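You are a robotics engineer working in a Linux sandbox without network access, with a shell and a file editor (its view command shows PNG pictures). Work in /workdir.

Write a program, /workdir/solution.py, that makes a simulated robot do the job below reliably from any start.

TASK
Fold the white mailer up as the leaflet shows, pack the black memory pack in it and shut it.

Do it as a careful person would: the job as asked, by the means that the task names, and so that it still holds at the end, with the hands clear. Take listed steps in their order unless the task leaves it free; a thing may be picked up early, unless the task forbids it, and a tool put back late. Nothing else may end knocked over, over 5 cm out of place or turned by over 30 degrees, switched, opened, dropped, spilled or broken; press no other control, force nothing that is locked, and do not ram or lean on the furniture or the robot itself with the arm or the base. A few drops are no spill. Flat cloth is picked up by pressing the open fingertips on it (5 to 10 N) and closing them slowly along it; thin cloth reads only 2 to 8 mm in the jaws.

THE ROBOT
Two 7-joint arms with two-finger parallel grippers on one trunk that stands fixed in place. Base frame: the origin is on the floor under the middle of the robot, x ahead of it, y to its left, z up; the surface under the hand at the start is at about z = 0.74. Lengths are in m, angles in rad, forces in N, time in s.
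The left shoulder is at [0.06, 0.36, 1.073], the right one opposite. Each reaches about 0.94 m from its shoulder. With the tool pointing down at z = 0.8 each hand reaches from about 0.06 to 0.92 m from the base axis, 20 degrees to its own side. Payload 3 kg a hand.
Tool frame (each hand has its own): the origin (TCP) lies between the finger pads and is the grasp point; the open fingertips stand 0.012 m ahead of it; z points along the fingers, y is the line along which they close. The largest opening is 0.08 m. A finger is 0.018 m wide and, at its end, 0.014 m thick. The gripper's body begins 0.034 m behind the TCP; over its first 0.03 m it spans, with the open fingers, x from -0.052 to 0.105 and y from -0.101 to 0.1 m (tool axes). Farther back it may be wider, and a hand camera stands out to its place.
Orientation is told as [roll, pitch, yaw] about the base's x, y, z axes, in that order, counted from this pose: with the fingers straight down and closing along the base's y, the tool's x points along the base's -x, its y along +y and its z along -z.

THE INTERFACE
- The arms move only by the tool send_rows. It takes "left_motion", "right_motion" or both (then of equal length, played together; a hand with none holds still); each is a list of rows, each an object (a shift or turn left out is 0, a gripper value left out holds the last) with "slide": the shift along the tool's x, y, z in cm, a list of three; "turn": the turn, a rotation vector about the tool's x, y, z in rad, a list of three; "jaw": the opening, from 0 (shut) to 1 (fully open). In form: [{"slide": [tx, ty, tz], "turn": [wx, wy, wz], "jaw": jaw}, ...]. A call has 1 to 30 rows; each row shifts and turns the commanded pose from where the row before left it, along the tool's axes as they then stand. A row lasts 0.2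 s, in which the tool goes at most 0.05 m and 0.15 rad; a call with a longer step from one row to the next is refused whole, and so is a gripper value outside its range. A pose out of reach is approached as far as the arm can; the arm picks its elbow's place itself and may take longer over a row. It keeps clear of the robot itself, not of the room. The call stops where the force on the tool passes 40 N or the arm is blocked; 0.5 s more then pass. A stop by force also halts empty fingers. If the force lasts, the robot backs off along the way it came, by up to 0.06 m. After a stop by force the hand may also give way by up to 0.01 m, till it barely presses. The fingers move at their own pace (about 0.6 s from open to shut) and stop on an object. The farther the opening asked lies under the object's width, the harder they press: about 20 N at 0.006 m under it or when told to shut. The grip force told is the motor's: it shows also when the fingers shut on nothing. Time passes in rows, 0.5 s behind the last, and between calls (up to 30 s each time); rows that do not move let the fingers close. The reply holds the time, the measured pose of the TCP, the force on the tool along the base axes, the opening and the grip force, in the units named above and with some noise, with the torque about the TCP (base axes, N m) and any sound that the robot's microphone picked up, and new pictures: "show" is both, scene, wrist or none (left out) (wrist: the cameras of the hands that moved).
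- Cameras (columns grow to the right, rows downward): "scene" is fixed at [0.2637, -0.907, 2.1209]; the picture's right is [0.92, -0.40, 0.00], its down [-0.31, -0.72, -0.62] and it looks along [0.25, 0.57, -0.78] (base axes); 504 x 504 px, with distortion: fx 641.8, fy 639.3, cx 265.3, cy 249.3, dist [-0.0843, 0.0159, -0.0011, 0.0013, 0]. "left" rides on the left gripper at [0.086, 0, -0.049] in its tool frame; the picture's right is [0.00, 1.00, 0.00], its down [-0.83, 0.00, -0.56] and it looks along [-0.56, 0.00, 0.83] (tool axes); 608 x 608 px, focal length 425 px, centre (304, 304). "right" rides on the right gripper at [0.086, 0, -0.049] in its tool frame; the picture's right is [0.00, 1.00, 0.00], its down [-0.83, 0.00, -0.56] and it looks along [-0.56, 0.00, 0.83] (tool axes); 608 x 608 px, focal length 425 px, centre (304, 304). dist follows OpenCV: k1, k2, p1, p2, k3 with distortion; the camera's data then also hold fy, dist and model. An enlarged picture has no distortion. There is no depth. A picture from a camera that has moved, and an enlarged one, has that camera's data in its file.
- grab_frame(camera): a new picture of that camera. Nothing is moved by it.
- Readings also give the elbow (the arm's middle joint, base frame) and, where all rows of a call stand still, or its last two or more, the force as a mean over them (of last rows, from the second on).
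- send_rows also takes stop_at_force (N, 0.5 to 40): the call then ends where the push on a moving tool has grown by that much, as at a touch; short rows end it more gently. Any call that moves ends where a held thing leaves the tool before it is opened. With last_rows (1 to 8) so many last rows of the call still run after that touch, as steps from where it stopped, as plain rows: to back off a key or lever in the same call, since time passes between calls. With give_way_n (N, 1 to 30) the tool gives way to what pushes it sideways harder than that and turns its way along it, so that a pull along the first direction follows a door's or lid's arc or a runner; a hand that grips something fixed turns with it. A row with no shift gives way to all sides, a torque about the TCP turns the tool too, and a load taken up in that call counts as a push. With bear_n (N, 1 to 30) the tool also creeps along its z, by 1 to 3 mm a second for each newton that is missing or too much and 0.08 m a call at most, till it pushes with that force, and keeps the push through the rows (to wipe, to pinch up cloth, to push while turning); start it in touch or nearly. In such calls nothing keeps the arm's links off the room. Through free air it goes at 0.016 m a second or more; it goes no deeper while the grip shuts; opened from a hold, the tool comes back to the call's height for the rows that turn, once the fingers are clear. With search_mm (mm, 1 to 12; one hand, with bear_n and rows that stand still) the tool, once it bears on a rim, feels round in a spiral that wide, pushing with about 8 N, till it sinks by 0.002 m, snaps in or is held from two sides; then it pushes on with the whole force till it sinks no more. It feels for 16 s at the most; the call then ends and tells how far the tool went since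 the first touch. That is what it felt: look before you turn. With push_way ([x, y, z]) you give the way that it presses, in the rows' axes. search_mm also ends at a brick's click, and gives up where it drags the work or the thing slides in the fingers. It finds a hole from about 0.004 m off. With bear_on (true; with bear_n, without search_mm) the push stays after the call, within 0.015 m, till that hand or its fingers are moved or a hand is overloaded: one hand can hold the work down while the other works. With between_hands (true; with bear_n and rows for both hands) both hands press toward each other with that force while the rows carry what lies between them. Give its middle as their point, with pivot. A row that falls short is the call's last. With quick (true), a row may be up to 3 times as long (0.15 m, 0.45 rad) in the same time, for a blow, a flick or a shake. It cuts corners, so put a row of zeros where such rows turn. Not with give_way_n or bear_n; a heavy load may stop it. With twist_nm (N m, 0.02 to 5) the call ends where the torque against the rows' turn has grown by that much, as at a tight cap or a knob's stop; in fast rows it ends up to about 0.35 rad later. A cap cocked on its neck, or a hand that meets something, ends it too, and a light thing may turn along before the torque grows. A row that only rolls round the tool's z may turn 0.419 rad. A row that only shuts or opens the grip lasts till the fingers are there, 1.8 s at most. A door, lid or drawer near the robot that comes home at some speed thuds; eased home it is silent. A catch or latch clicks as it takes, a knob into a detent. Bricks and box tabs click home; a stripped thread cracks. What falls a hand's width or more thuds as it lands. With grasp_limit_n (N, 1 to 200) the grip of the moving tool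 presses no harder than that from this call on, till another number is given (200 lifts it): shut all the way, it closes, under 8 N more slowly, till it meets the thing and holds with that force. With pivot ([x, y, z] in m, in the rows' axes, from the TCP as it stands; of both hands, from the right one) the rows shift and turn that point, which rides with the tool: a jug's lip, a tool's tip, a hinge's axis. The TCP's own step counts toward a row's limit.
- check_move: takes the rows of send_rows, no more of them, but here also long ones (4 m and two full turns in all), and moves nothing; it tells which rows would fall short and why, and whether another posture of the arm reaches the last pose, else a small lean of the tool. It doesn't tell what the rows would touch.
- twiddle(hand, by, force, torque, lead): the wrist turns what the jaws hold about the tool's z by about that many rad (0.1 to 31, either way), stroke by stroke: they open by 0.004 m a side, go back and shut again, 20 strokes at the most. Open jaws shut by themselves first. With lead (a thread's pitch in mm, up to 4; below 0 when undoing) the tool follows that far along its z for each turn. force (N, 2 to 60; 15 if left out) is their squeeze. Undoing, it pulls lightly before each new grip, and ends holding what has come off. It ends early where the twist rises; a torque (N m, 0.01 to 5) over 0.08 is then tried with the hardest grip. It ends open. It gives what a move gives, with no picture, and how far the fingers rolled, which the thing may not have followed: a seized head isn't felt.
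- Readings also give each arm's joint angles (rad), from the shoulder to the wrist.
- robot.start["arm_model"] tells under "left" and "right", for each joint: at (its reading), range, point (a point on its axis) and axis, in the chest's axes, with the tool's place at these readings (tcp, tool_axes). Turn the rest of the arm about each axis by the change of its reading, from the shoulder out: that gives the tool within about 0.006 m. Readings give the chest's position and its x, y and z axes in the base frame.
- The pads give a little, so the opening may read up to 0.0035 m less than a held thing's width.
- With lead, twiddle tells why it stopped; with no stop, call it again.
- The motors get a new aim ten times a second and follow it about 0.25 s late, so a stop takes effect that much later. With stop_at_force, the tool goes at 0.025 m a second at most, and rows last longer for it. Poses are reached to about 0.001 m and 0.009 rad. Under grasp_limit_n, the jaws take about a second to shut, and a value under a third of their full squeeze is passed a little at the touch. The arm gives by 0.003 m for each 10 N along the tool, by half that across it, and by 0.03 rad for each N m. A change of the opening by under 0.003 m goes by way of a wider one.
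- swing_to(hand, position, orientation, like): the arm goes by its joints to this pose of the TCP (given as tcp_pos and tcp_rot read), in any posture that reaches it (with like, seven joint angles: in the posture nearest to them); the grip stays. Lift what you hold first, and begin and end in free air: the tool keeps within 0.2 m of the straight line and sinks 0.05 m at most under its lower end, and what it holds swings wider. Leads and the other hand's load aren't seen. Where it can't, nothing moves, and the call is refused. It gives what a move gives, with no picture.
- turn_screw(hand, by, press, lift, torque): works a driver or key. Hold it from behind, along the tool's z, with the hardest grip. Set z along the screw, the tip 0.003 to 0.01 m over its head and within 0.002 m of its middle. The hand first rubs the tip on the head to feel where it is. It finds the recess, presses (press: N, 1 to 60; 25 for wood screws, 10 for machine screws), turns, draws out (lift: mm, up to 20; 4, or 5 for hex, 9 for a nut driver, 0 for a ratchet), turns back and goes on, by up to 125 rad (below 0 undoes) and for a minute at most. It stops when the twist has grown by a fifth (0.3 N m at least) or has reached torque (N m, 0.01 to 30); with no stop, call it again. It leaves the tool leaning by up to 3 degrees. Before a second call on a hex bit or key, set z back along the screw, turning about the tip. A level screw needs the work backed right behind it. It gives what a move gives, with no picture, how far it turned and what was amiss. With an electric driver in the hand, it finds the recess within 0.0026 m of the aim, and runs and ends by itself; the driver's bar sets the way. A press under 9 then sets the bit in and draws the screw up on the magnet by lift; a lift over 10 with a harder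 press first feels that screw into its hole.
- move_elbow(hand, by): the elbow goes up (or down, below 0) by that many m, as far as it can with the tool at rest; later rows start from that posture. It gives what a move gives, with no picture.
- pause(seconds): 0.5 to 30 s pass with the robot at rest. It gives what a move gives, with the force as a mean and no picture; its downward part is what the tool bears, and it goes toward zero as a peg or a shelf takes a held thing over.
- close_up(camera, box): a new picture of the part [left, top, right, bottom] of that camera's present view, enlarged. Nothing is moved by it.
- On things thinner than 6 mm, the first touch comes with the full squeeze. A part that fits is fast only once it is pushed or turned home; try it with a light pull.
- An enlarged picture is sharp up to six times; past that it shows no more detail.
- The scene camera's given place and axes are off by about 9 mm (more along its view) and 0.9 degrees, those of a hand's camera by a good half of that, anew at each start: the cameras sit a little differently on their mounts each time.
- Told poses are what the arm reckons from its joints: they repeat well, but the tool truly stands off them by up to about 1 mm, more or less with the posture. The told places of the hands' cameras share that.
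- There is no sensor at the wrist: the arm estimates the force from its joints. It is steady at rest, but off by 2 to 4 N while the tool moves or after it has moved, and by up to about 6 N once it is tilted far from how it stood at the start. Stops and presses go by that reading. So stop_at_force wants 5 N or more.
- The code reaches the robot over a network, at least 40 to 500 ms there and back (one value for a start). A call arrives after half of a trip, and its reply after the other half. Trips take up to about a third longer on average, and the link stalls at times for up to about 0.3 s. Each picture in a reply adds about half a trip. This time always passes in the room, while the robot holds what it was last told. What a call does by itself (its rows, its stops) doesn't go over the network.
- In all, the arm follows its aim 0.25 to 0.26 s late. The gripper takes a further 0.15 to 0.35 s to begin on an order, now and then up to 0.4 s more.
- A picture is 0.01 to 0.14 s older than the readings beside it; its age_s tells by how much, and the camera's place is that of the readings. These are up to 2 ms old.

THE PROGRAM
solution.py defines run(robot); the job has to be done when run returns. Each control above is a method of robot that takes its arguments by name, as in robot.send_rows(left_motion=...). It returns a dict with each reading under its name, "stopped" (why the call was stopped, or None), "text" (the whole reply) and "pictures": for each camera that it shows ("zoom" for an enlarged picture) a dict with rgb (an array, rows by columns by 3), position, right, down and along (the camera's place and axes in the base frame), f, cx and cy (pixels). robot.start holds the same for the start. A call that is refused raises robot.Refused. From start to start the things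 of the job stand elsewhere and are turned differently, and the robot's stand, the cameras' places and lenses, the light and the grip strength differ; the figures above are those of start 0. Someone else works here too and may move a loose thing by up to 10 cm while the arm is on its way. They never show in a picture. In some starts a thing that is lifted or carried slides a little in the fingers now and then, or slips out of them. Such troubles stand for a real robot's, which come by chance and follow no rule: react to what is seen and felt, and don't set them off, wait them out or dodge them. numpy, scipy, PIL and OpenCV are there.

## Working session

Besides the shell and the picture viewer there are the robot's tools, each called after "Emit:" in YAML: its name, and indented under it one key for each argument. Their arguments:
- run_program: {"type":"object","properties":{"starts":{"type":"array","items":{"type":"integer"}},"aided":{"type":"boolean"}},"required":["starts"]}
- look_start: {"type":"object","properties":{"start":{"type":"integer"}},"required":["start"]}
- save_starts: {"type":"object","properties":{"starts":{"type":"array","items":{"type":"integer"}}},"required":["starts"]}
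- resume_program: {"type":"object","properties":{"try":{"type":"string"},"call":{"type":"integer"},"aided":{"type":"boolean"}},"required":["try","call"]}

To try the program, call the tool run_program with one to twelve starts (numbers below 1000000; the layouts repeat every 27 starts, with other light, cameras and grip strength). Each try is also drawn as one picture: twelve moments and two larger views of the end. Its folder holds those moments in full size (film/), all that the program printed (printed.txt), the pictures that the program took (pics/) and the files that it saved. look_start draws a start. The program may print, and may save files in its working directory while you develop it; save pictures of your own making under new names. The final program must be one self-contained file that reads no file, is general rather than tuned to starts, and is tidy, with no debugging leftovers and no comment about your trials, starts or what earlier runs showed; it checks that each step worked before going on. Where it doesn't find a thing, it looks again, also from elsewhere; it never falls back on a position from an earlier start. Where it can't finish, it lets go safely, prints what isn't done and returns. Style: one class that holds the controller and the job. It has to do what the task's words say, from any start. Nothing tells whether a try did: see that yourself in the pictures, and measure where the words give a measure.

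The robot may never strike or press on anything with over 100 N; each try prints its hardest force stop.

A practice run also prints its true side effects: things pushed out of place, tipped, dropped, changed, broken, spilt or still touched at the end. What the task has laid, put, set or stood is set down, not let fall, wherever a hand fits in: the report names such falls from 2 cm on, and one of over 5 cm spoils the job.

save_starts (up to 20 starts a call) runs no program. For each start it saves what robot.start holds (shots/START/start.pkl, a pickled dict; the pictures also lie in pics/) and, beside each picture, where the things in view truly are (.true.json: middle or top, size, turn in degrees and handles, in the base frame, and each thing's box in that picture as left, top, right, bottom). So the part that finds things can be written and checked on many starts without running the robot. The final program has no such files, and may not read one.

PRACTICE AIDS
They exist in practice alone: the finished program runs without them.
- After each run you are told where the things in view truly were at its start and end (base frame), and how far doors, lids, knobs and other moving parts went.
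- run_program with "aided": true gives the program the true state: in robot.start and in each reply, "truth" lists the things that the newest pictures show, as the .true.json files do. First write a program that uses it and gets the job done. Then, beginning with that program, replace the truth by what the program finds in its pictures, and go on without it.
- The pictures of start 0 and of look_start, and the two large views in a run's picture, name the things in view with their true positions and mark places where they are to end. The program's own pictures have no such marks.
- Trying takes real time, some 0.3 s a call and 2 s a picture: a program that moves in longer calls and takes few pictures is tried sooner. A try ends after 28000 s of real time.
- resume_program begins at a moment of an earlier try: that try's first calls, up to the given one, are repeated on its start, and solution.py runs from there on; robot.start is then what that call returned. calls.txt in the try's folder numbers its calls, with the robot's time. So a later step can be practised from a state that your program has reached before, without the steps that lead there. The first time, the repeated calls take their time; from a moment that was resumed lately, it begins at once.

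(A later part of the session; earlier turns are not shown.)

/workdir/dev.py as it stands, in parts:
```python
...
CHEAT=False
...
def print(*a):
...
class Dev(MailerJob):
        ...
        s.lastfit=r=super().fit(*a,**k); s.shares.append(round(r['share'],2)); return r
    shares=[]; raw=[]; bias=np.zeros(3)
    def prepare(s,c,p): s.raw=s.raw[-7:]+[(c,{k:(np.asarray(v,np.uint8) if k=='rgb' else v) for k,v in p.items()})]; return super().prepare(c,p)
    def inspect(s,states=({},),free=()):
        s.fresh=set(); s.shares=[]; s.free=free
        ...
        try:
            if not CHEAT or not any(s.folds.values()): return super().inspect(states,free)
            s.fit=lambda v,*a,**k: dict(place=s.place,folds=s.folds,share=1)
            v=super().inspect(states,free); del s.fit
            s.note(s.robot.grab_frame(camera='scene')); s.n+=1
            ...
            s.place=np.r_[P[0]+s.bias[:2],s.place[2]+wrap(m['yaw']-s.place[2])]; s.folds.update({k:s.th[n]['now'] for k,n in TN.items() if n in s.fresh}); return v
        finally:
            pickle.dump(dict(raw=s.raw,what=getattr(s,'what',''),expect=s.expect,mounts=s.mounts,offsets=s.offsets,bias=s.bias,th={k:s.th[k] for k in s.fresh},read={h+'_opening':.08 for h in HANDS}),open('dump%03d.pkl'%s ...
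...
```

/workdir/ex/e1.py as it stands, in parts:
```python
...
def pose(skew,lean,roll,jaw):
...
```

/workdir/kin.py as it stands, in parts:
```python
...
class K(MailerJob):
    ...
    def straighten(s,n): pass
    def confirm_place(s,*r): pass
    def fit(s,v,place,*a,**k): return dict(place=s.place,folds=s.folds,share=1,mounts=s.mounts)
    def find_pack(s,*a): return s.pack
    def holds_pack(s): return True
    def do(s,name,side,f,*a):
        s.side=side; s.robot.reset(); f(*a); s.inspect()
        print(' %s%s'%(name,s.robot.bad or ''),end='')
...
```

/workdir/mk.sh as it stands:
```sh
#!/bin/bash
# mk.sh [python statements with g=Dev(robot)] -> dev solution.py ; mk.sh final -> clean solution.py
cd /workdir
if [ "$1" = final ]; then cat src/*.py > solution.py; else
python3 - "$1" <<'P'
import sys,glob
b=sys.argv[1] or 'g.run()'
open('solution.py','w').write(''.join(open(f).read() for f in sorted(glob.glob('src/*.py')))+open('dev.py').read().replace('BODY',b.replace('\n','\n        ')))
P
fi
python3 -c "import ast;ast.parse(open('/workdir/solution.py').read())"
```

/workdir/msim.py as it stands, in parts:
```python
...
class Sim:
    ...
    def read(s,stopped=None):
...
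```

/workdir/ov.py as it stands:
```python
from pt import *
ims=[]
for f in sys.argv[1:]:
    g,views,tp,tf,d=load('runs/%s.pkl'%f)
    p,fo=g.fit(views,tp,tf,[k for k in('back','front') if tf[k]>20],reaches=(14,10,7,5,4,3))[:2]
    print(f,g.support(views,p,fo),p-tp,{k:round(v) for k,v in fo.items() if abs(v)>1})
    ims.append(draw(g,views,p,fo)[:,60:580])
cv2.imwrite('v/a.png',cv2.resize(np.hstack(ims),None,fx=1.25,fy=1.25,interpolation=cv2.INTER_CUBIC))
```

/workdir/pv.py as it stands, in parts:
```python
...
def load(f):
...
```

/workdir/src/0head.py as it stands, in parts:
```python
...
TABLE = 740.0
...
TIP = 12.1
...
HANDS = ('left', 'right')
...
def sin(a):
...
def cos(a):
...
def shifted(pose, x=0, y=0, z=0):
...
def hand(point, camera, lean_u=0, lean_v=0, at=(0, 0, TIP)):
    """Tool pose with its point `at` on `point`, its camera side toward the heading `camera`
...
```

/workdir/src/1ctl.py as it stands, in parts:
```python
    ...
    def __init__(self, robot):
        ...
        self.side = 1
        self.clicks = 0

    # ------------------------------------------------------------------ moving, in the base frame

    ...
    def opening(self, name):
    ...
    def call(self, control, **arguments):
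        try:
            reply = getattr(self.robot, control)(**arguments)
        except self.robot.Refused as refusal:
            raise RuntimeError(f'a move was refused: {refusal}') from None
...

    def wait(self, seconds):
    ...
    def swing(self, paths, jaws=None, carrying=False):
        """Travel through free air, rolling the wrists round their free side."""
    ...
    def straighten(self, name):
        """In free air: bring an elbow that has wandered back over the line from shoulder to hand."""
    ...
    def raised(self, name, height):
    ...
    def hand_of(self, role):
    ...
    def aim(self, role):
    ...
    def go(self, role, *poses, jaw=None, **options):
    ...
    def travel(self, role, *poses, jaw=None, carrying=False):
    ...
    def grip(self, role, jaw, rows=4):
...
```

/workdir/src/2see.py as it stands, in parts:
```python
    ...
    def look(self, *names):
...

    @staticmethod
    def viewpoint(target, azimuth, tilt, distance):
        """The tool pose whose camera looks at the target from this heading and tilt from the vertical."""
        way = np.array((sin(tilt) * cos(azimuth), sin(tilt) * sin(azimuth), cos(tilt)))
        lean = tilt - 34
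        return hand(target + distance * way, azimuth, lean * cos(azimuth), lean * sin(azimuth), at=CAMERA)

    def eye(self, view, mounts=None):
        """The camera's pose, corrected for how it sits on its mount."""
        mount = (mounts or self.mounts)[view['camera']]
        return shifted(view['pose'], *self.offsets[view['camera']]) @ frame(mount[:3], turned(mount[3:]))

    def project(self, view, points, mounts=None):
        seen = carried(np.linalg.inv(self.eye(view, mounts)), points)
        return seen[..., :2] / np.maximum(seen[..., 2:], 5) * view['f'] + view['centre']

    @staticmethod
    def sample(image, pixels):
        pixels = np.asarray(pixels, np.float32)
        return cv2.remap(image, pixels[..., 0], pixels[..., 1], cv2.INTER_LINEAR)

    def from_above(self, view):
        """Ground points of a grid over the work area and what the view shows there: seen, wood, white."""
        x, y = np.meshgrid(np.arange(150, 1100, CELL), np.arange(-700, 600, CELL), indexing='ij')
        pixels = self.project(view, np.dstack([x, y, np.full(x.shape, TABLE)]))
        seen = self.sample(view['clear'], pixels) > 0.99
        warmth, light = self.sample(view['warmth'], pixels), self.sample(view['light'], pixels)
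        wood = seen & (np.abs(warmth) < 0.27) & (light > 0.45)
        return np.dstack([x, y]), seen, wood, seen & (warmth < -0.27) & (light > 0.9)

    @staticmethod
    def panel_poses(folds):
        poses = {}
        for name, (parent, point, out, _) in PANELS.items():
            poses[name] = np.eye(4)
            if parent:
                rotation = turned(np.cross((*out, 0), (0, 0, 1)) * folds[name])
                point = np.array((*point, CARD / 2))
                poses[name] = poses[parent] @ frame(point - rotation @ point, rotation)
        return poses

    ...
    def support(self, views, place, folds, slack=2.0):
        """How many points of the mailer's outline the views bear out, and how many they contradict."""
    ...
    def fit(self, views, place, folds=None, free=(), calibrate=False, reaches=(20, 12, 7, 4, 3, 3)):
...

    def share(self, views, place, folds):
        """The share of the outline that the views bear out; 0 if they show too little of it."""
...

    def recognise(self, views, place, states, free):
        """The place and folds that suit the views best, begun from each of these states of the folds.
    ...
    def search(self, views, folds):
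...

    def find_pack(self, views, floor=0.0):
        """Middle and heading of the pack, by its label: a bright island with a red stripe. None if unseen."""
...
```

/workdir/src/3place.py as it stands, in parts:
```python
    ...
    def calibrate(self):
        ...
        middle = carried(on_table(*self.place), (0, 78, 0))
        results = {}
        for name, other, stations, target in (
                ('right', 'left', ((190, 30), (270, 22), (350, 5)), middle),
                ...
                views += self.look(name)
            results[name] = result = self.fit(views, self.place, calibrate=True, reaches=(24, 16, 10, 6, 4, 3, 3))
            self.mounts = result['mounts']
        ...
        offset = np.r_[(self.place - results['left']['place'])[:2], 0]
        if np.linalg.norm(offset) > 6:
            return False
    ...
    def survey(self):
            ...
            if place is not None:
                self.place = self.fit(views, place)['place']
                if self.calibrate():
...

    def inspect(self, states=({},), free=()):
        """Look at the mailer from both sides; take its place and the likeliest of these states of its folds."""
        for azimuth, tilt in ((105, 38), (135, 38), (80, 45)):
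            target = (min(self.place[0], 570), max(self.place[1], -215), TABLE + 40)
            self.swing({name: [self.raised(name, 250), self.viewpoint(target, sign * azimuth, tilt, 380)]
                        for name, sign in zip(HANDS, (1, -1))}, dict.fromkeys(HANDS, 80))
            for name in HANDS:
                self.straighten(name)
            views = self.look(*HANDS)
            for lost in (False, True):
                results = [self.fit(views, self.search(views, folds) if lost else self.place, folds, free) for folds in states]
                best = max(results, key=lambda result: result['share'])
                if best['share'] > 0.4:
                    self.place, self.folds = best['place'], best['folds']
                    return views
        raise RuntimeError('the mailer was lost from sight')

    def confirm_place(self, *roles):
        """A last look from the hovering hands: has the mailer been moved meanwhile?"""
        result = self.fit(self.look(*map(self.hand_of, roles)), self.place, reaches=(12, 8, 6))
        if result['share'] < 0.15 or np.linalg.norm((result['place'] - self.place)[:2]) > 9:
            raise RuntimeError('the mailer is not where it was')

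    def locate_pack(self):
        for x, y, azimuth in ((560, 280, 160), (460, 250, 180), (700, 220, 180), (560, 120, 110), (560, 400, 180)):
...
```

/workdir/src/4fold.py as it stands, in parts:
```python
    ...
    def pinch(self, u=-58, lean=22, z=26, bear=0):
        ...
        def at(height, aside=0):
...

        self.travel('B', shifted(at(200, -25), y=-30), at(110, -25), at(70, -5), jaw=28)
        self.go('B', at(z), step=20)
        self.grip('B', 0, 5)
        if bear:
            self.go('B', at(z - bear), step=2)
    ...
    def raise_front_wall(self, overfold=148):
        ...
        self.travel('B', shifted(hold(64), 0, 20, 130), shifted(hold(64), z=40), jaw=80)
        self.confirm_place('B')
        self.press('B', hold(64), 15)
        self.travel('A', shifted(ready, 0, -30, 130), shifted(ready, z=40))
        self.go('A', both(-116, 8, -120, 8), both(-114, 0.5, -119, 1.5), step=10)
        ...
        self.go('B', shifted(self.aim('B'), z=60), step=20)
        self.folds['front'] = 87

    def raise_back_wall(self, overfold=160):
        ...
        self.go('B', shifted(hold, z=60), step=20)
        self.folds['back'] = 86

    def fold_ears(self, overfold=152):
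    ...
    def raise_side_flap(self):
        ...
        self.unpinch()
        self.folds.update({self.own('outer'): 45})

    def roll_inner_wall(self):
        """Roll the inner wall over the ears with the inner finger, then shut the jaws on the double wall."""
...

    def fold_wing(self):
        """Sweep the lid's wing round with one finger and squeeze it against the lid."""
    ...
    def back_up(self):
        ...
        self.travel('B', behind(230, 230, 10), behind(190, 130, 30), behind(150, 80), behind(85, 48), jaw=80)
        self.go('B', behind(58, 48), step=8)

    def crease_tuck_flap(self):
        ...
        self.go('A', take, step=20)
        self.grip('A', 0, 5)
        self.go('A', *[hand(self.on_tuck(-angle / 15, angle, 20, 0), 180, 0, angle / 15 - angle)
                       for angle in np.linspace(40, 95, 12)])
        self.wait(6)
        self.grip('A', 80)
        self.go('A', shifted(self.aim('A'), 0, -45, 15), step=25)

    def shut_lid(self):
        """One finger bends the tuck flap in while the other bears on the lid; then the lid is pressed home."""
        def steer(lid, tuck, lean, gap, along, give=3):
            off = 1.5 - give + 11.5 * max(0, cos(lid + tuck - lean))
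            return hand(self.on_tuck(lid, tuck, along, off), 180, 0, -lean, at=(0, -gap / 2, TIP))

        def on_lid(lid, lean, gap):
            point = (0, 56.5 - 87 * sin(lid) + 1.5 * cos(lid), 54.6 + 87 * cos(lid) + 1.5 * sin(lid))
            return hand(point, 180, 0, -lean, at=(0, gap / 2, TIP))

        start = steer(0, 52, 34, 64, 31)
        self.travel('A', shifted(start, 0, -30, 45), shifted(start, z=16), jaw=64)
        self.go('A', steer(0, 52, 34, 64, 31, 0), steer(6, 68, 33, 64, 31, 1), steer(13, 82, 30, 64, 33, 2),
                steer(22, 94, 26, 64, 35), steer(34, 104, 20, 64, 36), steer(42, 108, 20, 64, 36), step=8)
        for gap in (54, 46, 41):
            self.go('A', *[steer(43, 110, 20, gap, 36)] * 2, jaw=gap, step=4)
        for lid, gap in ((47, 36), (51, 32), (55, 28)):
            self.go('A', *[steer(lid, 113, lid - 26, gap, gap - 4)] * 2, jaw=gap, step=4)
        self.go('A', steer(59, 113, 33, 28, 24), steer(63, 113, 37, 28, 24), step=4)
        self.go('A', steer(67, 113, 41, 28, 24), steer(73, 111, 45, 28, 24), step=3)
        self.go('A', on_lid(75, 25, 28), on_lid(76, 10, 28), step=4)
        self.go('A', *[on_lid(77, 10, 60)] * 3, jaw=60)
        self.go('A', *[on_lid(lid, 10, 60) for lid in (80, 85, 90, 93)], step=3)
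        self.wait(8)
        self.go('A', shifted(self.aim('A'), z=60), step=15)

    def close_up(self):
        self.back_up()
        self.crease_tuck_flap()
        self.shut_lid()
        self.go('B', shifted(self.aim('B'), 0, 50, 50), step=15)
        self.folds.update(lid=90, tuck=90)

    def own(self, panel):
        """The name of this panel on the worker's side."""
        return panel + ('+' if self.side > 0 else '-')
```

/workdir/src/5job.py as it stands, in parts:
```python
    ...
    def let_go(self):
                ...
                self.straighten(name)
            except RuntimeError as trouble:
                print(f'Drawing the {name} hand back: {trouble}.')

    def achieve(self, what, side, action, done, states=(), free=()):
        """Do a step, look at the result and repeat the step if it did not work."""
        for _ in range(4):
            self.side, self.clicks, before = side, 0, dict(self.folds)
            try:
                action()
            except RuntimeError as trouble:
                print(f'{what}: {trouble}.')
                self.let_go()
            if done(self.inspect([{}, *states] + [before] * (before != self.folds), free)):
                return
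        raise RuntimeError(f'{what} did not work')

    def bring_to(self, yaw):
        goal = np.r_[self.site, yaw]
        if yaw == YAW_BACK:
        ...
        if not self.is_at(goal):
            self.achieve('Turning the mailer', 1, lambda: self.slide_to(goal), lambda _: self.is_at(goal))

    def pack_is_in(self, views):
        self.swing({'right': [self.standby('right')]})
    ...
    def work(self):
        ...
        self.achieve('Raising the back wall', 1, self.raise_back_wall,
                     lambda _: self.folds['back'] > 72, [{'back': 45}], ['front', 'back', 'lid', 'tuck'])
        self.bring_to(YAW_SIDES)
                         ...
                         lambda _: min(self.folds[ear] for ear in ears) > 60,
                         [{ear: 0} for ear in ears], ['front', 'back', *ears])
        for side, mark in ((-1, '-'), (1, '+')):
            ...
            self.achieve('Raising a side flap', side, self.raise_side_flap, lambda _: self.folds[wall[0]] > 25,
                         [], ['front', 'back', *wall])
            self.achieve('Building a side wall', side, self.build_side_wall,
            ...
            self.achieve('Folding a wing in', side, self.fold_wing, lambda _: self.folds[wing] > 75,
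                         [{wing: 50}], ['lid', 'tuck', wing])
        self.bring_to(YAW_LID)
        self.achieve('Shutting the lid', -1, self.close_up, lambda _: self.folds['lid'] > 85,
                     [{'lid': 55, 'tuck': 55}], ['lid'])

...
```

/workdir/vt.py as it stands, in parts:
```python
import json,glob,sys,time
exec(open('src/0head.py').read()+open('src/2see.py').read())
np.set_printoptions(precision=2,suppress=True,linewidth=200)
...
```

```bash
cd /workdir
python3 - <<'E'
def sub(p,*pairs):
    s=open(p).read()
    for a,b in pairs:
        if isinstance(a,tuple): i=s.index(a[0]); j=s.index(a[1],i); s=s[:i]+b+s[j:]
        else:
            assert a in s,a; s=s.replace(a,b)
    open(p,'w').write(s)
sub('src/2see.py',(("    def share(","    def recognise("),'''    def share(self, views, place, folds, slack=2.0):
        """The share of the outline that the views bear out; 0 if they show too little of it."""
        right, wrong = self.support(views, place, folds, slack)
        return right / (right + wrong) if right > 20 * len(views) else 0.0

'''))
sub('src/3place.py',
(("            results[name] = result = self.fit(","        if np.linalg.norm(offset) > 6"),'''            places[name], _, self.mounts = self.fit(views, self.place, calibrate=True, reaches=(24, 16, 10, 6, 4, 3, 3))
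            if min(self.share([view], places[name], self.folds) for view in views) < 0.6:
                return False
        self.place = places['right']
        offset = np.r_[(self.place - places['left'])[:2], 0]
'''),
("        results = {}\n","        places = {}\n"),
("self.fit(views, place)['place']","self.fit(views, place)[0]"),
(("    def inspect(","    def locate_pack("),'''    def inspect(self, states=({},), free=()):
        """Look at the mailer from both sides; take its place and the likeliest of these states of its folds."""
        for azimuth, tilt in ((120, 38), (95, 38), (75, 45)):
            target = (min(self.place[0], 570), max(self.place[1], -215), TABLE + 40)
            self.swing({name: [self.raised(name, 250), self.viewpoint(target, sign * azimuth, tilt, 380)]
                        for name, sign in zip(HANDS, (1, -1))}, dict.fromkeys(HANDS, 80))
            for name in HANDS:
                self.straighten(name)
            views = self.look(*HANDS)
            for guess in (None, *states):
                place, folds = self.recognise(views, self.place if guess is None else self.search(views, guess), states, free)
                if self.share(views, place, folds) > 0.7:
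                    self.place, self.folds = place, folds
                    return
        raise RuntimeError('the mailer was lost from sight')

    def confirm_place(self, *roles):
        """A last look from the hovering hands: has the mailer been moved meanwhile?"""
        views = self.look(*map(self.hand_of, roles))
        place = self.fit(views, self.place, reaches=(14, 10, 7, 5))[0]
        if self.share(views, place, self.folds, 5) < 0.5 or np.linalg.norm((place - self.place)[:2]) > 7:
            raise RuntimeError('the mailer is not where it was')

'''))
sub('src/4fold.py',
("""        self.travel('B', shifted(at(200, -25), y=-30), at(110, -25), at(70, -5), jaw=28)
        self.go('B', at(z), step=20)
        self.grip('B', 0, 5)
""","""        self.travel('B', shifted(at(200, -25), y=-30), at(110, -25), at(75, -5), jaw=28)
        self.confirm_place('B')
        self.go('B', at(z), step=20)
        self.grip('B', 0, 5)
        if not 1.2 < self.opening(self.hand_of('B')) < 7:
            raise RuntimeError('the front wall is not in the jaws')
"""),
("        self.folds['front'] = 87\n","        self.folds.update({'front': 85, 'front ear+': -7, 'front ear-': -7})\n"),
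("        self.folds['back'] = 86\n","        self.folds.update({'back': 85, 'back ear+': -13, 'back ear-': -13})\n"),
("self.own('outer'): 45}","self.own('outer'): 41}"),
(("    def roll_inner_wall(","    def fold_wing("),'''    @staticmethod
    def astride(u, z, lean=0, gap=44):
        """The worker's pose with its inner fingertip here and the other one out toward +u."""
        return hand((u, -4, z), -90, lean, 0, at=(0, gap / 2, TIP))

    def roll_inner_wall(self):
        """Roll the inner wall over the ears with the inner finger, while the outer finger keeps the wall up."""
        finger = self.astride
        if self.folds[self.own('top')] < 20:
            self.travel('A', finger(240, 200, 5), finger(235, 85, 10), finger(205, 55, 15), finger(190, 62, 15), jaw=44)
            self.go('A', finger(170, 66, 17), finger(150, 76, 20), finger(125, 86, 20), finger(108, 90, 20), step=8)
            self.go('A', finger(92, 89, 20), finger(78, 84, 20), finger(66, 76, 20), step=5)
        else:
            self.travel('A', finger(200, 210, 20, 80), finger(125, 150, 42, 80), finger(115, 84, 42, 80), jaw=80)
            self.go('A', finger(65, 84, 42, 80), finger(48, 88, 42, 80), finger(38, 94, 42, 80), step=6)
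            self.go('A', *[finger(50, 90, 36, 62)] * 3, jaw=62, step=6)
            self.go('A', *[finger(59, 76, 26)] * 3, jaw=44, step=6)
        self.go('A', finger(58, 66, 20), finger(54, 56, 20), finger(53, 44, 15), finger(52, 32, 8),
                finger(52, 24, 3), finger(52, 17), step=4)
        for gap in (34, 24, 16):
            self.go('A', *[finger(95.2 - gap, 17, 0, gap)] * 2, jaw=gap, step=3)

    def lock_side_wall(self):
        """Squeeze the double wall, so that its tabs stand over their slots, and bear on its top till they click."""
        for aside in (0, 1, -1):
            self.go('A', *[self.astride(85.5 + aside, 15, 0, 9)] * 4, jaw=0, step=3)
            self.go('A', self.astride(85.5 + aside, 0, 0, 9), step=2.5)
            self.grip('A', 11, 4)
            if self.clicks >= 2:
                break
            self.go('A', *[self.astride(85.5, 16, 0, 9)] * 3, jaw=15)
        self.go('A', *[self.astride(85, 14, 0, 9)] * 3, jaw=40)
        self.go('A', self.astride(85, 66, 0, 9), step=20)

    def press_wall_home(self):
        """Press the top of the double wall down with the fingertips."""
        def above(z):
            return hand((89.5, -4, z), -90)

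        self.travel('A', above(max(66, self.aim('A')[2, 3] - TIP)), above(66))
        self.grip('A', 0, 3)
        self.go('A', above(58), above(44), step=2.5)
        self.go('A', above(60), above(90), hand((130, -30, 110), -90, 10), step=30)

    def build_side_wall(self):
        self.pinch(bear=6)
        if self.folds[self.own('outer')] < 75:
            self.clicks = 0
            self.roll_inner_wall()
            self.lock_side_wall()
        self.press_wall_home()
        self.unpinch()
        self.folds.update({self.own(name): 90 for name in ('outer', 'top', 'inner', 'front ear', 'back ear')},
                          front=90, back=89)

'''),
(("    def shut_lid(","    def own("),'''    def shut_lid(self):
        """One finger bends the tuck flap in, the other closes on the lid. Held so, the flap is swung in
        behind the front wall; then the lid is pressed home."""
        def steer(lid, tuck, lean, gap=64, give=3):
            tilt = min(lid + tuck - lean, 90)
            point = self.on_tuck(lid, tuck, 33 - 11.5 * sin(tilt), 1.5 - give + 11.5 * cos(tilt))
            return hand(point, 180, 0, -lean, at=(0, -gap / 2, TIP))

        def on_lid(lid, lean, gap):
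            point = (0, 56.5 - 91 * sin(lid) + 1.5 * cos(lid), 54.6 + 91 * cos(lid) + 1.5 * sin(lid))
            return hand(point, 180, 0, -lean, at=(0, gap / 2, TIP))

        lid, tuck = self.folds['lid'], self.folds['tuck']
        if lid < 25:
            path = [steer(0, 52, 34, give=0), steer(6, 68, 33, give=1), steer(13, 82, 30, give=2),
                    steer(22, 94, 26), steer(34, 103, 20)]
        else:
            path = [steer(lid, tuck - 5, 30, give=0), steer(lid - 5, tuck + 15, 27), steer(46, 98, 22)]
        self.travel('A', shifted(path[0], 0, -30, 45), shifted(path[0], z=16), jaw=64)
        self.go('A', *path, steer(44, 108, 19), step=8)
        for gap in (52, 42, 34, 28, 22):
            self.go('A', *[steer(44, 110, 19, max(gap, 24))] * 2, jaw=gap, step=4)
        self.go('A', *[steer(lid, 110, lid - 25, 24) for lid in range(48, 73, 3)], step=6)
        self.go('A', on_lid(74, 36, 26), jaw=26, step=4)
        self.go('A', on_lid(76, 22, 31), on_lid(77, 10, 31), jaw=31, step=4)
        self.go('A', *[on_lid(78, 10, 60)] * 3, jaw=60)
        self.go('A', *[on_lid(lid, 10, 60) for lid in (80, 85, 90, 93)], step=3)
        self.wait(8)
        self.go('A', shifted(self.aim('A'), z=60), step=15)

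    def close_up(self):
        if self.folds['lid'] > 25 and self.folds['tuck'] < 35:
            raise RuntimeError('the tuck flap has been bent back')
        self.back_up()
        if self.folds['tuck'] < 35:
            self.crease_tuck_flap()
        self.shut_lid()
        self.go('B', shifted(self.aim('B'), 0, 50, 50), step=15)
        self.folds.update(lid=90, tuck=90)

'''),
("""        self.go('B', behind(58, 48), step=8)
""","""        self.confirm_place('B')
        self.go('B', behind(58, 48), step=8)
"""),
("""        self.grip('A', 0, 5)
        self.go('A', *[hand(self.on_tuck(-angle""","""        self.grip('A', 0, 5)
        if not 1.2 < self.opening(self.hand_of('A')) < 9:
            raise RuntimeError('the tuck flap is not in the jaws')
        self.go('A', *[hand(self.on_tuck(-angle"""),
("""        self.go('A', shifted(self.aim('A'), 0, -45, 15), step=25)
""","""        self.go('A', shifted(self.aim('A'), 0, -45, 15), step=25)
        self.folds['tuck'] = 56
"""))
sub('src/5job.py',
(("    def achieve(","    def bring_to("),'''    def achieve(self, what, side, action, done, states=(), free=()):
        """Do a step, look at the result and repeat the step if it did not work."""
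        for _ in range(4):
            self.side, before = side, dict(self.folds)
            try:
                action()
            except RuntimeError as trouble:
                print(f'{what}: {trouble}.')
                self.let_go()
            self.inspect([{}, *states] + [before] * (before != self.folds), free)
            if done():
                return
        raise RuntimeError(f'{what} did not work')

'''),
("lambda _:","lambda:"),("def pack_is_in(self, views):","def pack_is_in(self):"),
("[{'back': 45}], ['front', 'back', 'lid', 'tuck'])","[{'back': 45}], ['back'])"),
("[{ear: 0} for ear in ears], ['front', 'back', *ears])","[{ear: 0} for ear in ears], ears)"),
("[], ['front', 'back', *wall])","[], wall[:1])"),
("""lambda: self.folds[wall[0]] > 82 and self.folds[wall[1]] > 60,
                         [dict(zip(wall, angles)) for angles in ((42, 0, 0), (50, 50, 45))], ['front', 'back', wall[0]])""",
"""lambda: self.folds[wall[0]] > 82 and self.folds[wall[1]] > 60 and self.clicks >= 2,
                         [dict(zip(wall, angles)) for angles in ((41, 0, 0), (42, 45, 62), (90, 90, 90))], wall[:1])"""),
("[{wing: 50}], ['lid', 'tuck', wing])","[{wing: 50}], [wing])"),
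("[{'lid': 55, 'tuck': 55}], ['lid'])","[{'lid': 55, 'tuck': 60}, {'lid': 58, 'tuck': 0}], ['lid'])"))
sub('src/1ctl.py',("""        try:
            reply = getattr(self.robot, control)(**arguments)""","""        if self.read['clock'] > self.deadline:
            self.deadline += 120
            raise TimeoutError('it takes too long')
        try:
            reply = getattr(self.robot, control)(**arguments)"""),
("        self.clicks = 0\n","        self.clicks = 0\n        self.deadline = self.read['clock'] + 2400\n"))
sub('src/5job.py',("""        except RuntimeError as trouble:
            print(f'The job is not done""","""        except (RuntimeError, TimeoutError) as trouble:
            print(f'The job is not done"""))
sub('dev.py',(("    def fit(s,","    shares=[]"),'''    def share(s,*a,**k):
        r=super().share(*a,**k); s.shares.append(float(round(r,2))); return r
'''),
(("        try:\n            if not CHEAT","        finally:"),'''        try:
            return super().inspect(states,free)
'''),
(("    def confirm_place(","    def find_pack("),'''    def confirm_place(s,*r):
        views=s.look(*map(s.hand_of,r)); p=s.fit(views,s.place,reaches=(14,10,7,5))[0]
        print('   confirm[%d] r%d w%d'%(s.n,*s.support(views,p,s.folds,5)),p-s.place)
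        pickle.dump(dict(raw=s.raw[-len(r):],what='confirm',expect=(s.place,s.folds),mounts=s.mounts,offsets=s.offsets,bias=s.bias,th={},read=dict((h+'_opening',s.read[h+'_opening']) for h in HANDS)),open('conf%03d.pkl'%s.n,'wb'))
        if np.linalg.norm((p-s.place)[:2])>12 and not CHEAT: raise RuntimeError('moved')
'''))
E
./mk.sh "global PEEK; PEEK=('shut_lid',); g.run()"; cat kin.py | head -60; python3 - <<'E'
from pv import *
import time
for f,st in (('041_start4/dump519',{'lid':58,'tuck':0}),('041_start4/dump061',{})):
    g,views,tp,tf,d=load('runs/%s.pkl'%f); t=time.time(); p=g.search(views,st); print(p-tp,time.time()-t); p,fo=g.recognise(views,p,[{},st],[]); print(p-tp,g.share(views,p,fo))
rng=np.random.default_rng(0)
for f in sorted(glob.glob('runs/041_start26/dump*.pkl'))[::2]:
    g,views,tp,tf,d=load(f); g.folds=tf; a=rng.uniform(0,360); g.place=tp+(100*cos(a),100*sin(a),rng.uniform(-30,30)); p=g.search(views,{}); q,fo=g.recognise(views,p,[{}],[]); print(f[-7:],p-tp,q-tp,round(g.share(views,q,fo),2))
E
```

```text
"""kinematics-only dry run: reach and arm clearance per step"""
import glob,sys,arm
exec(''.join(open(f).read() for f in sorted(glob.glob('src/*.py'))))
class Fake:
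    class Refused(Exception): pass
    def __init__(s):
        s.P={'left':hand((550,200,1000),180),'right':hand((500,-250,1000),180)}; s.A={h:arm.Arm(h) for h in HANDS}; s.j=dict.fromkeys(HANDS,.08); s.t=0
        for h in HANDS: s.A[h].jump(s.P[h])
        s.start=s.rd(); s.reset()
    def reset(s):
        s.bad={}
        for h in HANDS: s.A[h].jump(s.P[h])
    def rd(s):
        d=dict(text='',stopped=None,left_finger_force=0)
        for h in HANDS: d.update({h+'_tcp_pos':s.P[h][:3,3]/1000,h+'_tcp_rot':Rotation.from_matrix(s.P[h][:3,:3]@FINGERS_DOWN).as_euler('xyz'),h+'_opening':s.j[h],h+'_force':[0,0,15*(s.P[h][2,3]<760)]})
        return d
    def pause(s,seconds): s.t+=seconds; return s.rd()
    def send_rows(s,left_motion=None,right_motion=None,**k):
        M=dict(left=left_motion,right=right_motion); s.t+=.7; line=['%s:%d'%(f.f_code.co_name[:9],f.f_lineno) for f in stack() if f.f_code.co_name not in('go','send','travel','follow','swing','call','send_rows','stack','grip','press')][0]
        for i in range(len(left_motion or right_motion)):
            s.t+=.2
            for h,m in M.items():
                if m:
                    assert np.linalg.norm(m[i]['slide'])<=5 and np.linalg.norm(m[i]['turn'])<=.15
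                    s.P[h]=s.P[h]@frame(np.array(m[i]['slide'])*10,turned(np.degrees(m[i]['turn']))); s.j[h]=m[i].get('jaw',s.j[h]/.08)*.08
                    e=s.A[h].ik(s.P[h],6)
                    if e>3:
                        e=s.A[h].jump(s.P[h])
                        if e>3: s.bad['IK %s %s %s'%(h[0],line,[n+1 for n in range(7) if min(abs(s.A[h].q[n]-s.A[h].lim[n]))<0.01])]=1
                    r=np.linalg.norm(s.A[h].c[s.A[h].sl==5][0]-s.A[h].p[1])
                    if r>700: k='far %s %s'%(h[0],line); s.bad[k]=max(s.bad.get(k,0),round(r))
                    x=(s.A[h].c[:,0]-s.A[h].sr)[s.A[h].sl>=5].min()
                    if x<230: k='x %s %s'%(h[0],line); s.bad[k]=min(s.bad.get(k,999),round(x))
            c=arm.clearance(*s.A.values())
            if c[0]<(5 if c[1]==c[2]==7 else 35): k='%d-%d %s'%(c[1],c[2],line); s.bad[k]=min(s.bad.get(k,999),round(c[0]))
        return s.rd()
def stack():
    f=sys._getframe()
    while f: yield f; f=f.f_back
class K(MailerJob):
    def look(s,*n): return []
    def straighten(s,n): pass
    def confirm_place(s,*r): pass
    def fit(s,v,place,*a,**k): return dict(place=s.place,folds=s.folds,share=1,mounts=s.mounts)
    def find_pack(s,*a): return s.pack
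    def holds_pack(s): return True
    def do(s,name,side,f,*a):
        s.side=side; s.robot.reset(); f(*a); s.inspect()
        print(' %s%s'%(name,s.robot.bad or ''),end='')
def chain(site,yf=YAW_FRONT,yb=YAW_BACK,short=False):
    j=K(Fake()); j.site=np.array(site,float); j.place=np.r_[j.site,yf]; j.table_edge=350; j.pack=np.r_[j.site+(70,330),0]; print(site,yf,yb,end=':'); j.inspect()
    j.do('B',-1,j.raise_front_wall); j.do('s',1,j.slide_to,np.r_[site,yb]); j.do('A',1,j.raise_back_wall)
    if not short:
        j.do('s',1,j.slide_to,np.r_[site,-90]); j.do('C',1,j.fold_ears); j.do('C',-1,j.fold_ears); j.do('D',-1,j.build_side_wall); j.do('D',1,j.build_side_wall); j.do('F',-1,j.put_pack_in); j.do('f',1,j.pack_is_in,None)
        j.do('E',1,j.fold_wing); j.do('E',-1,j.fold_wing); j.do('s',1,j.slide_to,np.r_[site,-180]); j.do('G',-1,j.close_up)
    print(' t=%.0f'%j.robot.t)
if __name__=='__main__': exec(sys.argv[1])
[0. 1. 0.] 0.67659592628479
[-0.6 -0.4 -0.5] 0.8968565651062695
[-0.2  0.4  2. ] 0.7785749435424805
[-0.2  0.3 -0.1] 0.9822745490273131
046.pkl [ 6.8  4.2 -1.8] [ 0.9 -0.8  0.2] 0.98
108.pkl [0.7 1.5 1. ] [ 0.1 -0.1  0.1] 0.98
145.pkl [6.7 3.8 0.8] [-0.  -0.2  0.4] 0.97
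189.pkl [1.6 1.9 1.8] [ 0.1 -0.4  0.4] 0.98
244.pkl [-0.3 -3.1  2.1] [-0.3 -0.2  0.2] 0.97
290.pkl [ 0.2 -3.6  0.2] [-0.1  0.2  0.4] 0.94
346.pkl [6.5 1.9 2. ] [-0.3  0.3  0.4] 0.95
397.pkl [-4.7 -3.2 -1.5] [0.4 0.4 0.1] 0.9
445.pkl [ 1.3 -3.8  2.5] [-0.2  0.3  0.3] 0.98
```

```bash
cd /workdir; sed -i 's/self.deadline += 120/self.deadline += 600/' src/1ctl.py; python3 - <<'E'
s=open('kin.py').read()
s=s.replace("d=dict(text='',","d=dict(clock=s.t,text='',")
s=s.replace("    def fit(s,v,place,*a,**k): return dict(place=s.place,folds=s.folds,share=1,mounts=s.mounts)\n","    def recognise(s,*a): return s.place,s.folds\n    def share(s,*a): return 1\n    def opening(s,n): return super().opening(n) or 3\n")
s=s.replace("j.do('D',-1,j.build_side_wall); j.do('D',1,j.build_side_wall);","j.do('f',-1,j.raise_side_flap); j.do('D',-1,j.build_side_wall); j.folds['top+']=40; j.do('D',1,j.build_side_wall);").replace("j.pack_is_in,None","j.pack_is_in")
open('kin.py','w').write(s)
E
python3 kin.py "chain((550,-160))"; ./mk.sh "global PEEK; PEEK=('shut_lid',); g.run()"
```

```text
(550, -160) -168 -135: B{'6-5 raise_fro:903': 34} s A s C C f D D F f E E{'7-5 pinch:836': 32, '7-5 pinch:838': 31, '7-5 pinch:839': 33, '7-5 pinch:843': 34} s G t=589
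```

Emit:
run_program:
  starts: [5,9,13,20]
  aided: true

```text
start 5: the program ran to its end; ended at 803 s after 357 calls; force stops 12, the hardest at 45 N; side effects: none; picture: runs/042_start5/film.png
truly, at the start (base frame, m): white mailer middle [0.472, -0.108, 0.741], turned -170.0 degrees; black memory pack middle [0.465, 0.084, 0.753], turned -112.0 degrees; white mailer inside top [0.473, -0.112, 0.743], turned -170.0 degrees; white mailer tuck flap middle [0.515, -0.346, 0.741], turned to -0.0 degrees (shut 90.0, open 0.0); white mailer lid middle [0.501, -0.27, 0.741], turned to -0.0 degrees (shut 90.0, open 0.0); white mailer left lid wing middle [0.601, -0.253, 0.741], turned to 0.0 degrees (shut 90.0, open 0.0); white mailer right lid wing middle [0.402, -0.289, 0.741], turned to 0.0 degrees (shut 90.0, open 0.0); white mailer back wall middle [0.487, -0.19, 0.741], turned to -0.0 degrees (shut 90.0, open 0.0); white dust washer middle [0.563, 0.212, 0.746], turned 90.0 degrees; microswitch middle [0.496, 0.228, 0.745], turned -93.0 degrees; steel stick middle [0.563, 0.286, 0.784], turned -90.0 degrees; white mailer left front ear middle [0.57, -0.007, 0.741], turned to -0.0 degrees (shut 90.0, open 0.0); microswitch middle [0.445, 0.227, 0.745], turned -97.0 degrees; white mailer left back ear middle [0.599, -0.168, 0.741], turned to 0.0 degrees (shut 90.0, open 0.0); white mailer right back ear middle [0.374, -0.208, 0.741], turned to 0.0 degrees (shut 90.0, open 0.0); white mailer front wall middle [0.457, -0.026, 0.741], turned to 0.0 degrees (shut 90.0, open 0.0)
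truly, at the end (base frame, m): white mailer middle [0.55, -0.305, 0.741], turned -91.0 degrees; black memory pack middle [0.62, 0.116, 0.753], turned 180.0 degrees; white mailer inside top [0.554, -0.305, 0.743], turned -91.0 degrees; white mailer tuck flap middle [0.642, -0.306, 0.924], turned to 0.8 degrees (shut 90.0, open 0.0); white mailer lid middle [0.627, -0.306, 0.847], turned to -0.1 degrees (shut 90.0, open 0.0); white mailer right lid wing middle [0.626, -0.407, 0.849], turned to 0.1 degrees (shut 90.0, open 0.0); white mailer left lid wing middle [0.629, -0.205, 0.849], turned to 0.1 degrees (shut 90.0, open 0.0); white mailer front wall middle [0.492, -0.305, 0.768], turned to 85.4 degrees (shut 90.0, open 0.0); white mailer left inner wall middle [0.551, -0.204, 0.799], turned to 65.8 degrees (shut 90.0, open 0.0); white mailer left wall top middle [0.552, -0.18, 0.787], turned to 41.9 degrees (shut 90.0, open 0.0); white mailer right front ear middle [0.515, -0.396, 0.769], turned to 88.4 degrees (shut 90.0, open 0.0); white mailer right back ear middle [0.587, -0.4, 0.771], turned to 80.5 degrees (shut 90.0, open 0.0); white mailer left front ear middle [0.518, -0.214, 0.769], turned to 86.4 degrees (shut 90.0, open 0.0); white mailer left outer wall middle [0.552, -0.196, 0.763], turned to 52.1 degrees (shut 90.0, open 0.0); white mailer back wall middle [0.612, -0.306, 0.768], turned to 79.1 degrees (shut 90.0, open 0.0); white mailer left back ear middle [0.588, -0.214, 0.771], turned to 85.7 degrees (shut 90.0, open 0.0)
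truly, parts that move: white mailer tuck flap turns from 90 (shut) to 0 (open) degrees: -0 at the start, -0 to 3.4 on the way, 0.8 at the end; white mailer lid turns from 90 (shut) to 0 (open) degrees: -0 at the start, -0.1 to 12.6 on the way, -0.1 at the end; white mailer left lid wing turns from 90 (shut) to 0 (open) degrees: 0 at the start, 0 to 0.2 on the way, 0.1 at the end; white mailer right lid wing turns from 90 (shut) to 0 (open) degrees: 0 at the start, 0 to 0.2 on the way, 0.1 at the end; white mailer back wall turns from 90 (shut) to 0 (open) degrees: -0 at the start, -0 to 149.1 on the way, 79.1 at the end; white mailer left front ear turns from 90 (shut) to 0 (open) degrees: -0 at the start, -20.9 to 147.5 on the way, 86.4 at the end; white mailer left back ear turns from 90 (shut) to 0 (open) degrees: 0 at the start, -31.3 to 145.4 on the way, 85.7 at the end; white mailer right back ear turns from 90 (shut) to 0 (open) degrees: 0 at the start, -31.3 to 140.5 on the way, 80.5 at the end

start 9: the program ran to its end; ended at 825 s after 359 calls; force stops 8, the hardest at 47 N; side effects: none; picture: runs/042_start9/film.png
truly, at the start (base frame, m): white mailer middle [0.583, -0.166, 0.741], turned -47.0 degrees; black memory pack middle [0.581, 0.131, 0.753], turned -34.0 degrees; white mailer inside top [0.586, -0.164, 0.743], turned -47.0 degrees; white mailer right front ear middle [0.601, -0.306, 0.741], turned to -0.0 degrees (shut 90.0, open 0.0); white mailer front wall middle [0.522, -0.223, 0.741], turned to 0.0 degrees (shut 90.0, open 0.0); white mailer right outer wall middle [0.665, -0.254, 0.741], turned to -0.0 degrees (shut 90.0, open 0.0); grey cloth tray middle [0.44, -0.492, 0.753], turned -90.0 degrees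; white mailer right wall top middle [0.685, -0.276, 0.741], turned to 0.0 degrees (shut 90.0, open 0.0); white mailer left front ear middle [0.445, -0.138, 0.741], turned to -0.0 degrees (shut 90.0, open 0.0); white mailer right inner wall middle [0.705, -0.298, 0.741], turned to 0.0 degrees (shut 90.0, open 0.0); yellow polishing cloth middle [0.692, -0.496, 0.761], its own corners [[0.599, -0.455, 0.747], [0.617, -0.527, 0.753], [0.757, -0.494, 0.741], [0.681, -0.384, 0.741]], 23% lying open; white mailer left outer wall middle [0.501, -0.079, 0.741], turned to -0.0 degrees (shut 90.0, open 0.0); white mailer right back ear middle [0.721, -0.195, 0.741], turned to 0.0 degrees (shut 90.0, open 0.0); white mailer back wall middle [0.644, -0.11, 0.741], turned to -0.0 degrees (shut 90.0, open 0.0); white mailer left inner wall middle [0.461, -0.035, 0.741], turned to 0.0 degrees (shut 90.0, open 0.0); white mailer left wall top middle [0.481, -0.057, 0.741], turned to 0.0 degrees (shut 90.0, open 0.0)
truly, at the end (base frame, m): white mailer middle [0.509, -0.144, 0.741], turned -90.0 degrees; black memory pack middle [0.58, 0.262, 0.753], turned 0.0 degrees; white mailer inside top [0.513, -0.144, 0.743], turned -90.0 degrees; white mailer tuck flap middle [0.606, -0.145, 0.923], turned to 0.7 degrees (shut 90.0, open 0.0); white mailer right lid wing middle [0.589, -0.246, 0.848], turned to 0.1 degrees (shut 90.0, open 0.0); white mailer left lid wing middle [0.589, -0.044, 0.848], turned to 0.1 degrees (shut 90.0, open 0.0); white mailer left inner wall middle [0.509, -0.043, 0.8], turned to 65.4 degrees (shut 90.0, open 0.0); white mailer left wall top middle [0.509, -0.018, 0.787], turned to 40.1 degrees (shut 90.0, open 0.0); white mailer lid middle [0.589,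 -0.145, 0.847], turned to -0.1 degrees (shut 90.0, open 0.0); white mailer right front ear middle [0.475, -0.237, 0.768], turned to 84.0 degrees (shut 90.0, open 0.0); white mailer left front ear middle [0.476, -0.054, 0.768], turned to 89.8 degrees (shut 90.0, open 0.0); white mailer front wall middle [0.451, -0.144, 0.768], turned to 86.3 degrees (shut 90.0, open 0.0); white mailer left outer wall middle [0.509, -0.035, 0.762], turned to 51.7 degrees (shut 90.0, open 0.0); white mailer right back ear middle [0.547, -0.237, 0.771], turned to 83.9 degrees (shut 90.0, open 0.0); white mailer left back ear middle [0.547, -0.051, 0.771], turned to 81.4 degrees (shut 90.0, open 0.0); white mailer right outer wall middle [0.509, -0.264, 0.742], turned to 0.2 degrees (shut 90.0, open 0.0)
truly, parts that move: white mailer right front ear turns from 90 (shut) to 0 (open) degrees: -0 at the start, -24 to 143.8 on the way, 84 at the end; white mailer front wall turns from 90 (shut) to 0 (open) degrees: 0 at the start, -0.1 to 144.8 on the way, 86.3 at the end; white mailer right outer wall turns from 90 (shut) to 0 (open) degrees: -0 at the start, -0 to 2.8 on the way, 0.2 at the end; white mailer right wall top turns from 90 (shut) to 0 (open) degrees: 0 at the start, 0 to 0.1 on the way, 0 at the end; white mailer left front ear turns from 90 (shut) to 0 (open) degrees: -0 at the start, -24 to 155.5 on the way, 89.8 at the end; white mailer right inner wall turns from 90 (shut) to 0 (open) degrees: 0 at the start, 0 to 0 on the way, -0 at the end; white mailer left outer wall turns from 90 (shut) to 0 (open) degrees: -0 at the start, -2.8 to 90.6 on the way, 51.7 at the end; white mailer right back ear turns from 90 (shut) to 0 (open) degrees: 0 at the start, -30.2 to 146.1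 on the way, 83.9 at the end

start 13: the program ran to its end; ended at 718 s after 352 calls; force stops 6, the hardest at 43 N; side effects: none; picture: runs/042_start13/film.png
truly, at the start (base frame, m): white mailer middle [0.637, -0.237, 0.741], turned -163.0 degrees; black memory pack middle [0.579, 0.109, 0.753], turned -19.0 degrees; white mailer inside top [0.639, -0.241, 0.743], turned -163.0 degrees; white mailer right lid wing middle [0.59, -0.425, 0.741], turned to 0.0 degrees (shut 90.0, open 0.0); white mailer right back ear middle [0.552, -0.349, 0.741], turned to 0.0 degrees (shut 90.0, open 0.0); white mailer right inner wall middle [0.466, -0.29, 0.741], turned to -0.0 degrees (shut 90.0, open 0.0); white mailer right wall top middle [0.494, -0.282, 0.741], turned to -0.0 degrees (shut 90.0, open 0.0); white mailer right outer wall middle [0.523, -0.273, 0.741], turned to -0.0 degrees (shut 90.0, open 0.0); white mailer lid middle [0.686, -0.394, 0.741], turned to -0.0 degrees (shut 90.0, open 0.0); white mailer back wall middle [0.662, -0.317, 0.741], turned to -0.0 degrees (shut 90.0, open 0.0); grey cloth tray middle [0.54, -0.642, 0.753], turned -90.0 degrees; white mailer tuck flap middle [0.709, -0.468, 0.741], turned to 0.0 degrees (shut 90.0, open 0.0); white mailer right front ear middle [0.504, -0.193, 0.741], turned to -0.0 degrees (shut 90.0, open 0.0); white mailer left lid wing middle [0.783, -0.365, 0.741], turned to 0.0 degrees (shut 90.0, open 0.0); white mailer front wall middle [0.613, -0.158, 0.741], turned to 0.0 degrees (shut 90.0, open 0.0); white mailer left back ear middle [0.771, -0.281, 0.741], turned to 0.0 degrees (shut 90.0, open 0.0)
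truly, at the end (base frame, m): white mailer middle [0.552, -0.242, 0.741], turned -85.0 degrees; black memory pack middle [0.626, 0.118, 0.753], turned 0.0 degrees; white mailer inside top [0.556, -0.241, 0.743], turned -85.0 degrees; white mailer tuck flap middle [0.647, -0.234, 0.923], turned to 0.8 degrees (shut 90.0, open 0.0); white mailer left lid wing middle [0.623, -0.134, 0.848], turned to 0.1 degrees (shut 90.0, open 0.0); white mailer right lid wing middle [0.639, -0.336, 0.848], turned to 0.2 degrees (shut 90.0, open 0.0); white mailer left inner wall middle [0.544, -0.14, 0.799], turned to 66.9 degrees (shut 90.0, open 0.0); white mailer left wall top middle [0.542, -0.115, 0.786], turned to 41.1 degrees (shut 90.0, open 0.0); white mailer lid middle [0.631, -0.235, 0.847], turned to -0.2 degrees (shut 90.0, open 0.0); white mailer right front ear middle [0.525, -0.335, 0.769], turned to 87.0 degrees (shut 90.0, open 0.0); white mailer left front ear middle [0.511, -0.153, 0.769], turned to 85.4 degrees (shut 90.0, open 0.0); white mailer front wall middle [0.494, -0.246, 0.768], turned to 84.6 degrees (shut 90.0, open 0.0); white mailer left outer wall middle [0.544, -0.132, 0.762], turned to 50.9 degrees (shut 90.0, open 0.0); white mailer right back ear middle [0.598, -0.333, 0.771], turned to 78.5 degrees (shut 90.0, open 0.0); white mailer left back ear middle [0.582, -0.146, 0.771], turned to 83.6 degrees (shut 90.0, open 0.0); white mailer right outer wall middle [0.562, -0.361, 0.742], turned to 0.1 degrees (shut 90.0, open 0.0)
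truly, parts that move: white mailer right lid wing turns from 90 (shut) to 0 (open) degrees: 0 at the start, 0 to 0.2 on the way, 0.2 at the end; white mailer right back ear turns from 90 (shut) to 0 (open) degrees: 0 at the start, -28.4 to 137.4 on the way, 78.5 at the end; white mailer right inner wall turns from 90 (shut) to 0 (open) degrees: -0 at the start, -0 to -0 on the way, -0 at the end; white mailer right wall top turns from 90 (shut) to 0 (open) degrees: -0 at the start, -0 to -0 on the way, -0 at the end; white mailer right outer wall turns from 90 (shut) to 0 (open) degrees: -0 at the start, -0.9 to 1.1 on the way, 0.1 at the end; white mailer lid turns from 90 (shut) to 0 (open) degrees: -0 at the start, -0.3 to 12.5 on the way, -0.2 at the end; white mailer back wall turns from 90 (shut) to 0 (open) degrees: -0 at the start, -0.2 to 148.3 on the way, 78.2 at the end; white mailer tuck flap turns from 90 (shut) to 0 (open) degrees: 0 at the start, 0 to 3.4 on the way, 0.8 at the end

start 20: the program ran to its end; ended at 880 s after 496 calls; force stops 3, the hardest at 40 N; side effects: none; picture: runs/042_start20/film.png
truly, at the start (base frame, m): white mailer middle [0.588, -0.134, 0.741], turned -28.0 degrees; black memory pack middle [0.444, 0.168, 0.753], turned -55.0 degrees; white mailer inside top [0.59, -0.13, 0.743], turned -28.0 degrees; white mailer right front ear middle [0.652, -0.259, 0.741], turned to -0.0 degrees (shut 90.0, open 0.0); white mailer front wall middle [0.55, -0.207, 0.741], turned to 0.0 degrees (shut 90.0, open 0.0); white mailer left lid wing middle [0.575, 0.06, 0.741], turned to 0.0 degrees (shut 90.0, open 0.0); white dust washer middle [0.563, 0.262, 0.746], turned 90.0 degrees; steel stick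 middle [0.563, 0.336, 0.784], turned -90.0 degrees; white mailer tuck flap middle [0.701, 0.081, 0.741], turned to -0.0 degrees (shut 90.0, open 0.0); white mailer right outer wall middle [0.694, -0.19, 0.741], turned to -0.0 degrees (shut 90.0, open 0.0); microswitch middle [0.496, 0.278, 0.745], turned -93.0 degrees; white mailer right wall top middle [0.721, -0.203, 0.741], turned to 0.0 degrees (shut 90.0, open 0.0); red ball knob middle [0.639, 0.33, 0.758], turned 90.0 degrees; white mailer lid middle [0.664, 0.012, 0.741], turned to -0.0 degrees (shut 90.0, open 0.0); white mailer left front ear middle [0.449, -0.153, 0.741], turned to -0.0 degrees (shut 90.0, open 0.0); white mailer right inner wall middle [0.747, -0.217, 0.741], turned to 0.0 degrees (shut 90.0, open 0.0)
truly, at the end (base frame, m): white mailer middle [0.546, -0.151, 0.741], turned -179.0 degrees; white mailer right wall top middle [0.456, -0.153, 0.794], turned to 91.1 degrees (shut 90.0, open 0.0); white mailer lid middle [0.546, -0.152, 0.792], turned to 91.0 degrees (shut 90.0, open 0.0); white mailer right front ear middle [0.455, -0.121, 0.767], turned to 89.5 degrees (shut 90.0, open 0.0); white mailer front wall middle [0.545, -0.094, 0.768], turned to 88.9 degrees (shut 90.0, open 0.0); white mailer tuck flap middle [0.545, -0.097, 0.767], turned to 88.6 degrees (shut 90.0, open 0.0); white mailer right lid wing middle [0.465, -0.153, 0.773], turned to 92.9 degrees (shut 90.0, open 0.0); white mailer back wall middle [0.547, -0.207, 0.768], turned to 91.4 degrees (shut 90.0, open 0.0); white mailer right inner wall middle [0.46, -0.153, 0.768], turned to 88.1 degrees (shut 90.0, open 0.0); white mailer right back ear middle [0.456, -0.184, 0.766], turned to 89.5 degrees (shut 90.0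, open 0.0); white mailer right outer wall middle [0.452, -0.153, 0.768], turned to 89.5 degrees (shut 90.0, open 0.0); white mailer left wall top middle [0.636, -0.15, 0.795], turned to 86.1 degrees (shut 90.0, open 0.0); white mailer left lid wing middle [0.628, -0.15, 0.773], turned to 89.0 degrees (shut 90.0, open 0.0); white mailer left inner wall middle [0.632, -0.15, 0.769], turned to 93.1 degrees (shut 90.0, open 0.0); white mailer left outer wall middle [0.639, -0.15, 0.768], turned to 89.5 degrees (shut 90.0, open 0.0); microswitch middle [0.496, 0.278, 0.745], turned -93.0 degrees
truly, parts that move: white mailer right front ear turns from 90 (shut) to 0 (open) degrees: -0 at the start, -21.7 to 148.9 on the way, 89.5 at the end; white mailer front wall turns from 90 (shut) to 0 (open) degrees: 0 at the start, 0 to 144 on the way, 88.9 at the end; white mailer left lid wing turns from 90 (shut) to 0 (open) degrees: 0 at the start, 0 to 158.4 on the way, 89 at the end; white mailer tuck flap turns from 90 (shut) to 0 (open) degrees: -0 at the start, -0 to 130.4 on the way, 88.6 at the end; white mailer right outer wall turns from 90 (shut) to 0 (open) degrees: -0 at the start, -0.1 to 90.5 on the way, 89.5 at the end; white mailer right wall top turns from 90 (shut) to 0 (open) degrees: 0 at the start, 0 to 95 on the way, 91.1 at the end; white mailer lid turns from 90 (shut) to 0 (open) degrees: -0 at the start, -4.7 to 91 on the way, 91 at the end; white mailer left front ear turns from 90 (shut) to 0 (open) degrees: -0 at the start, -21.7 to 152.8 on the way, 89.5 at the end
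```

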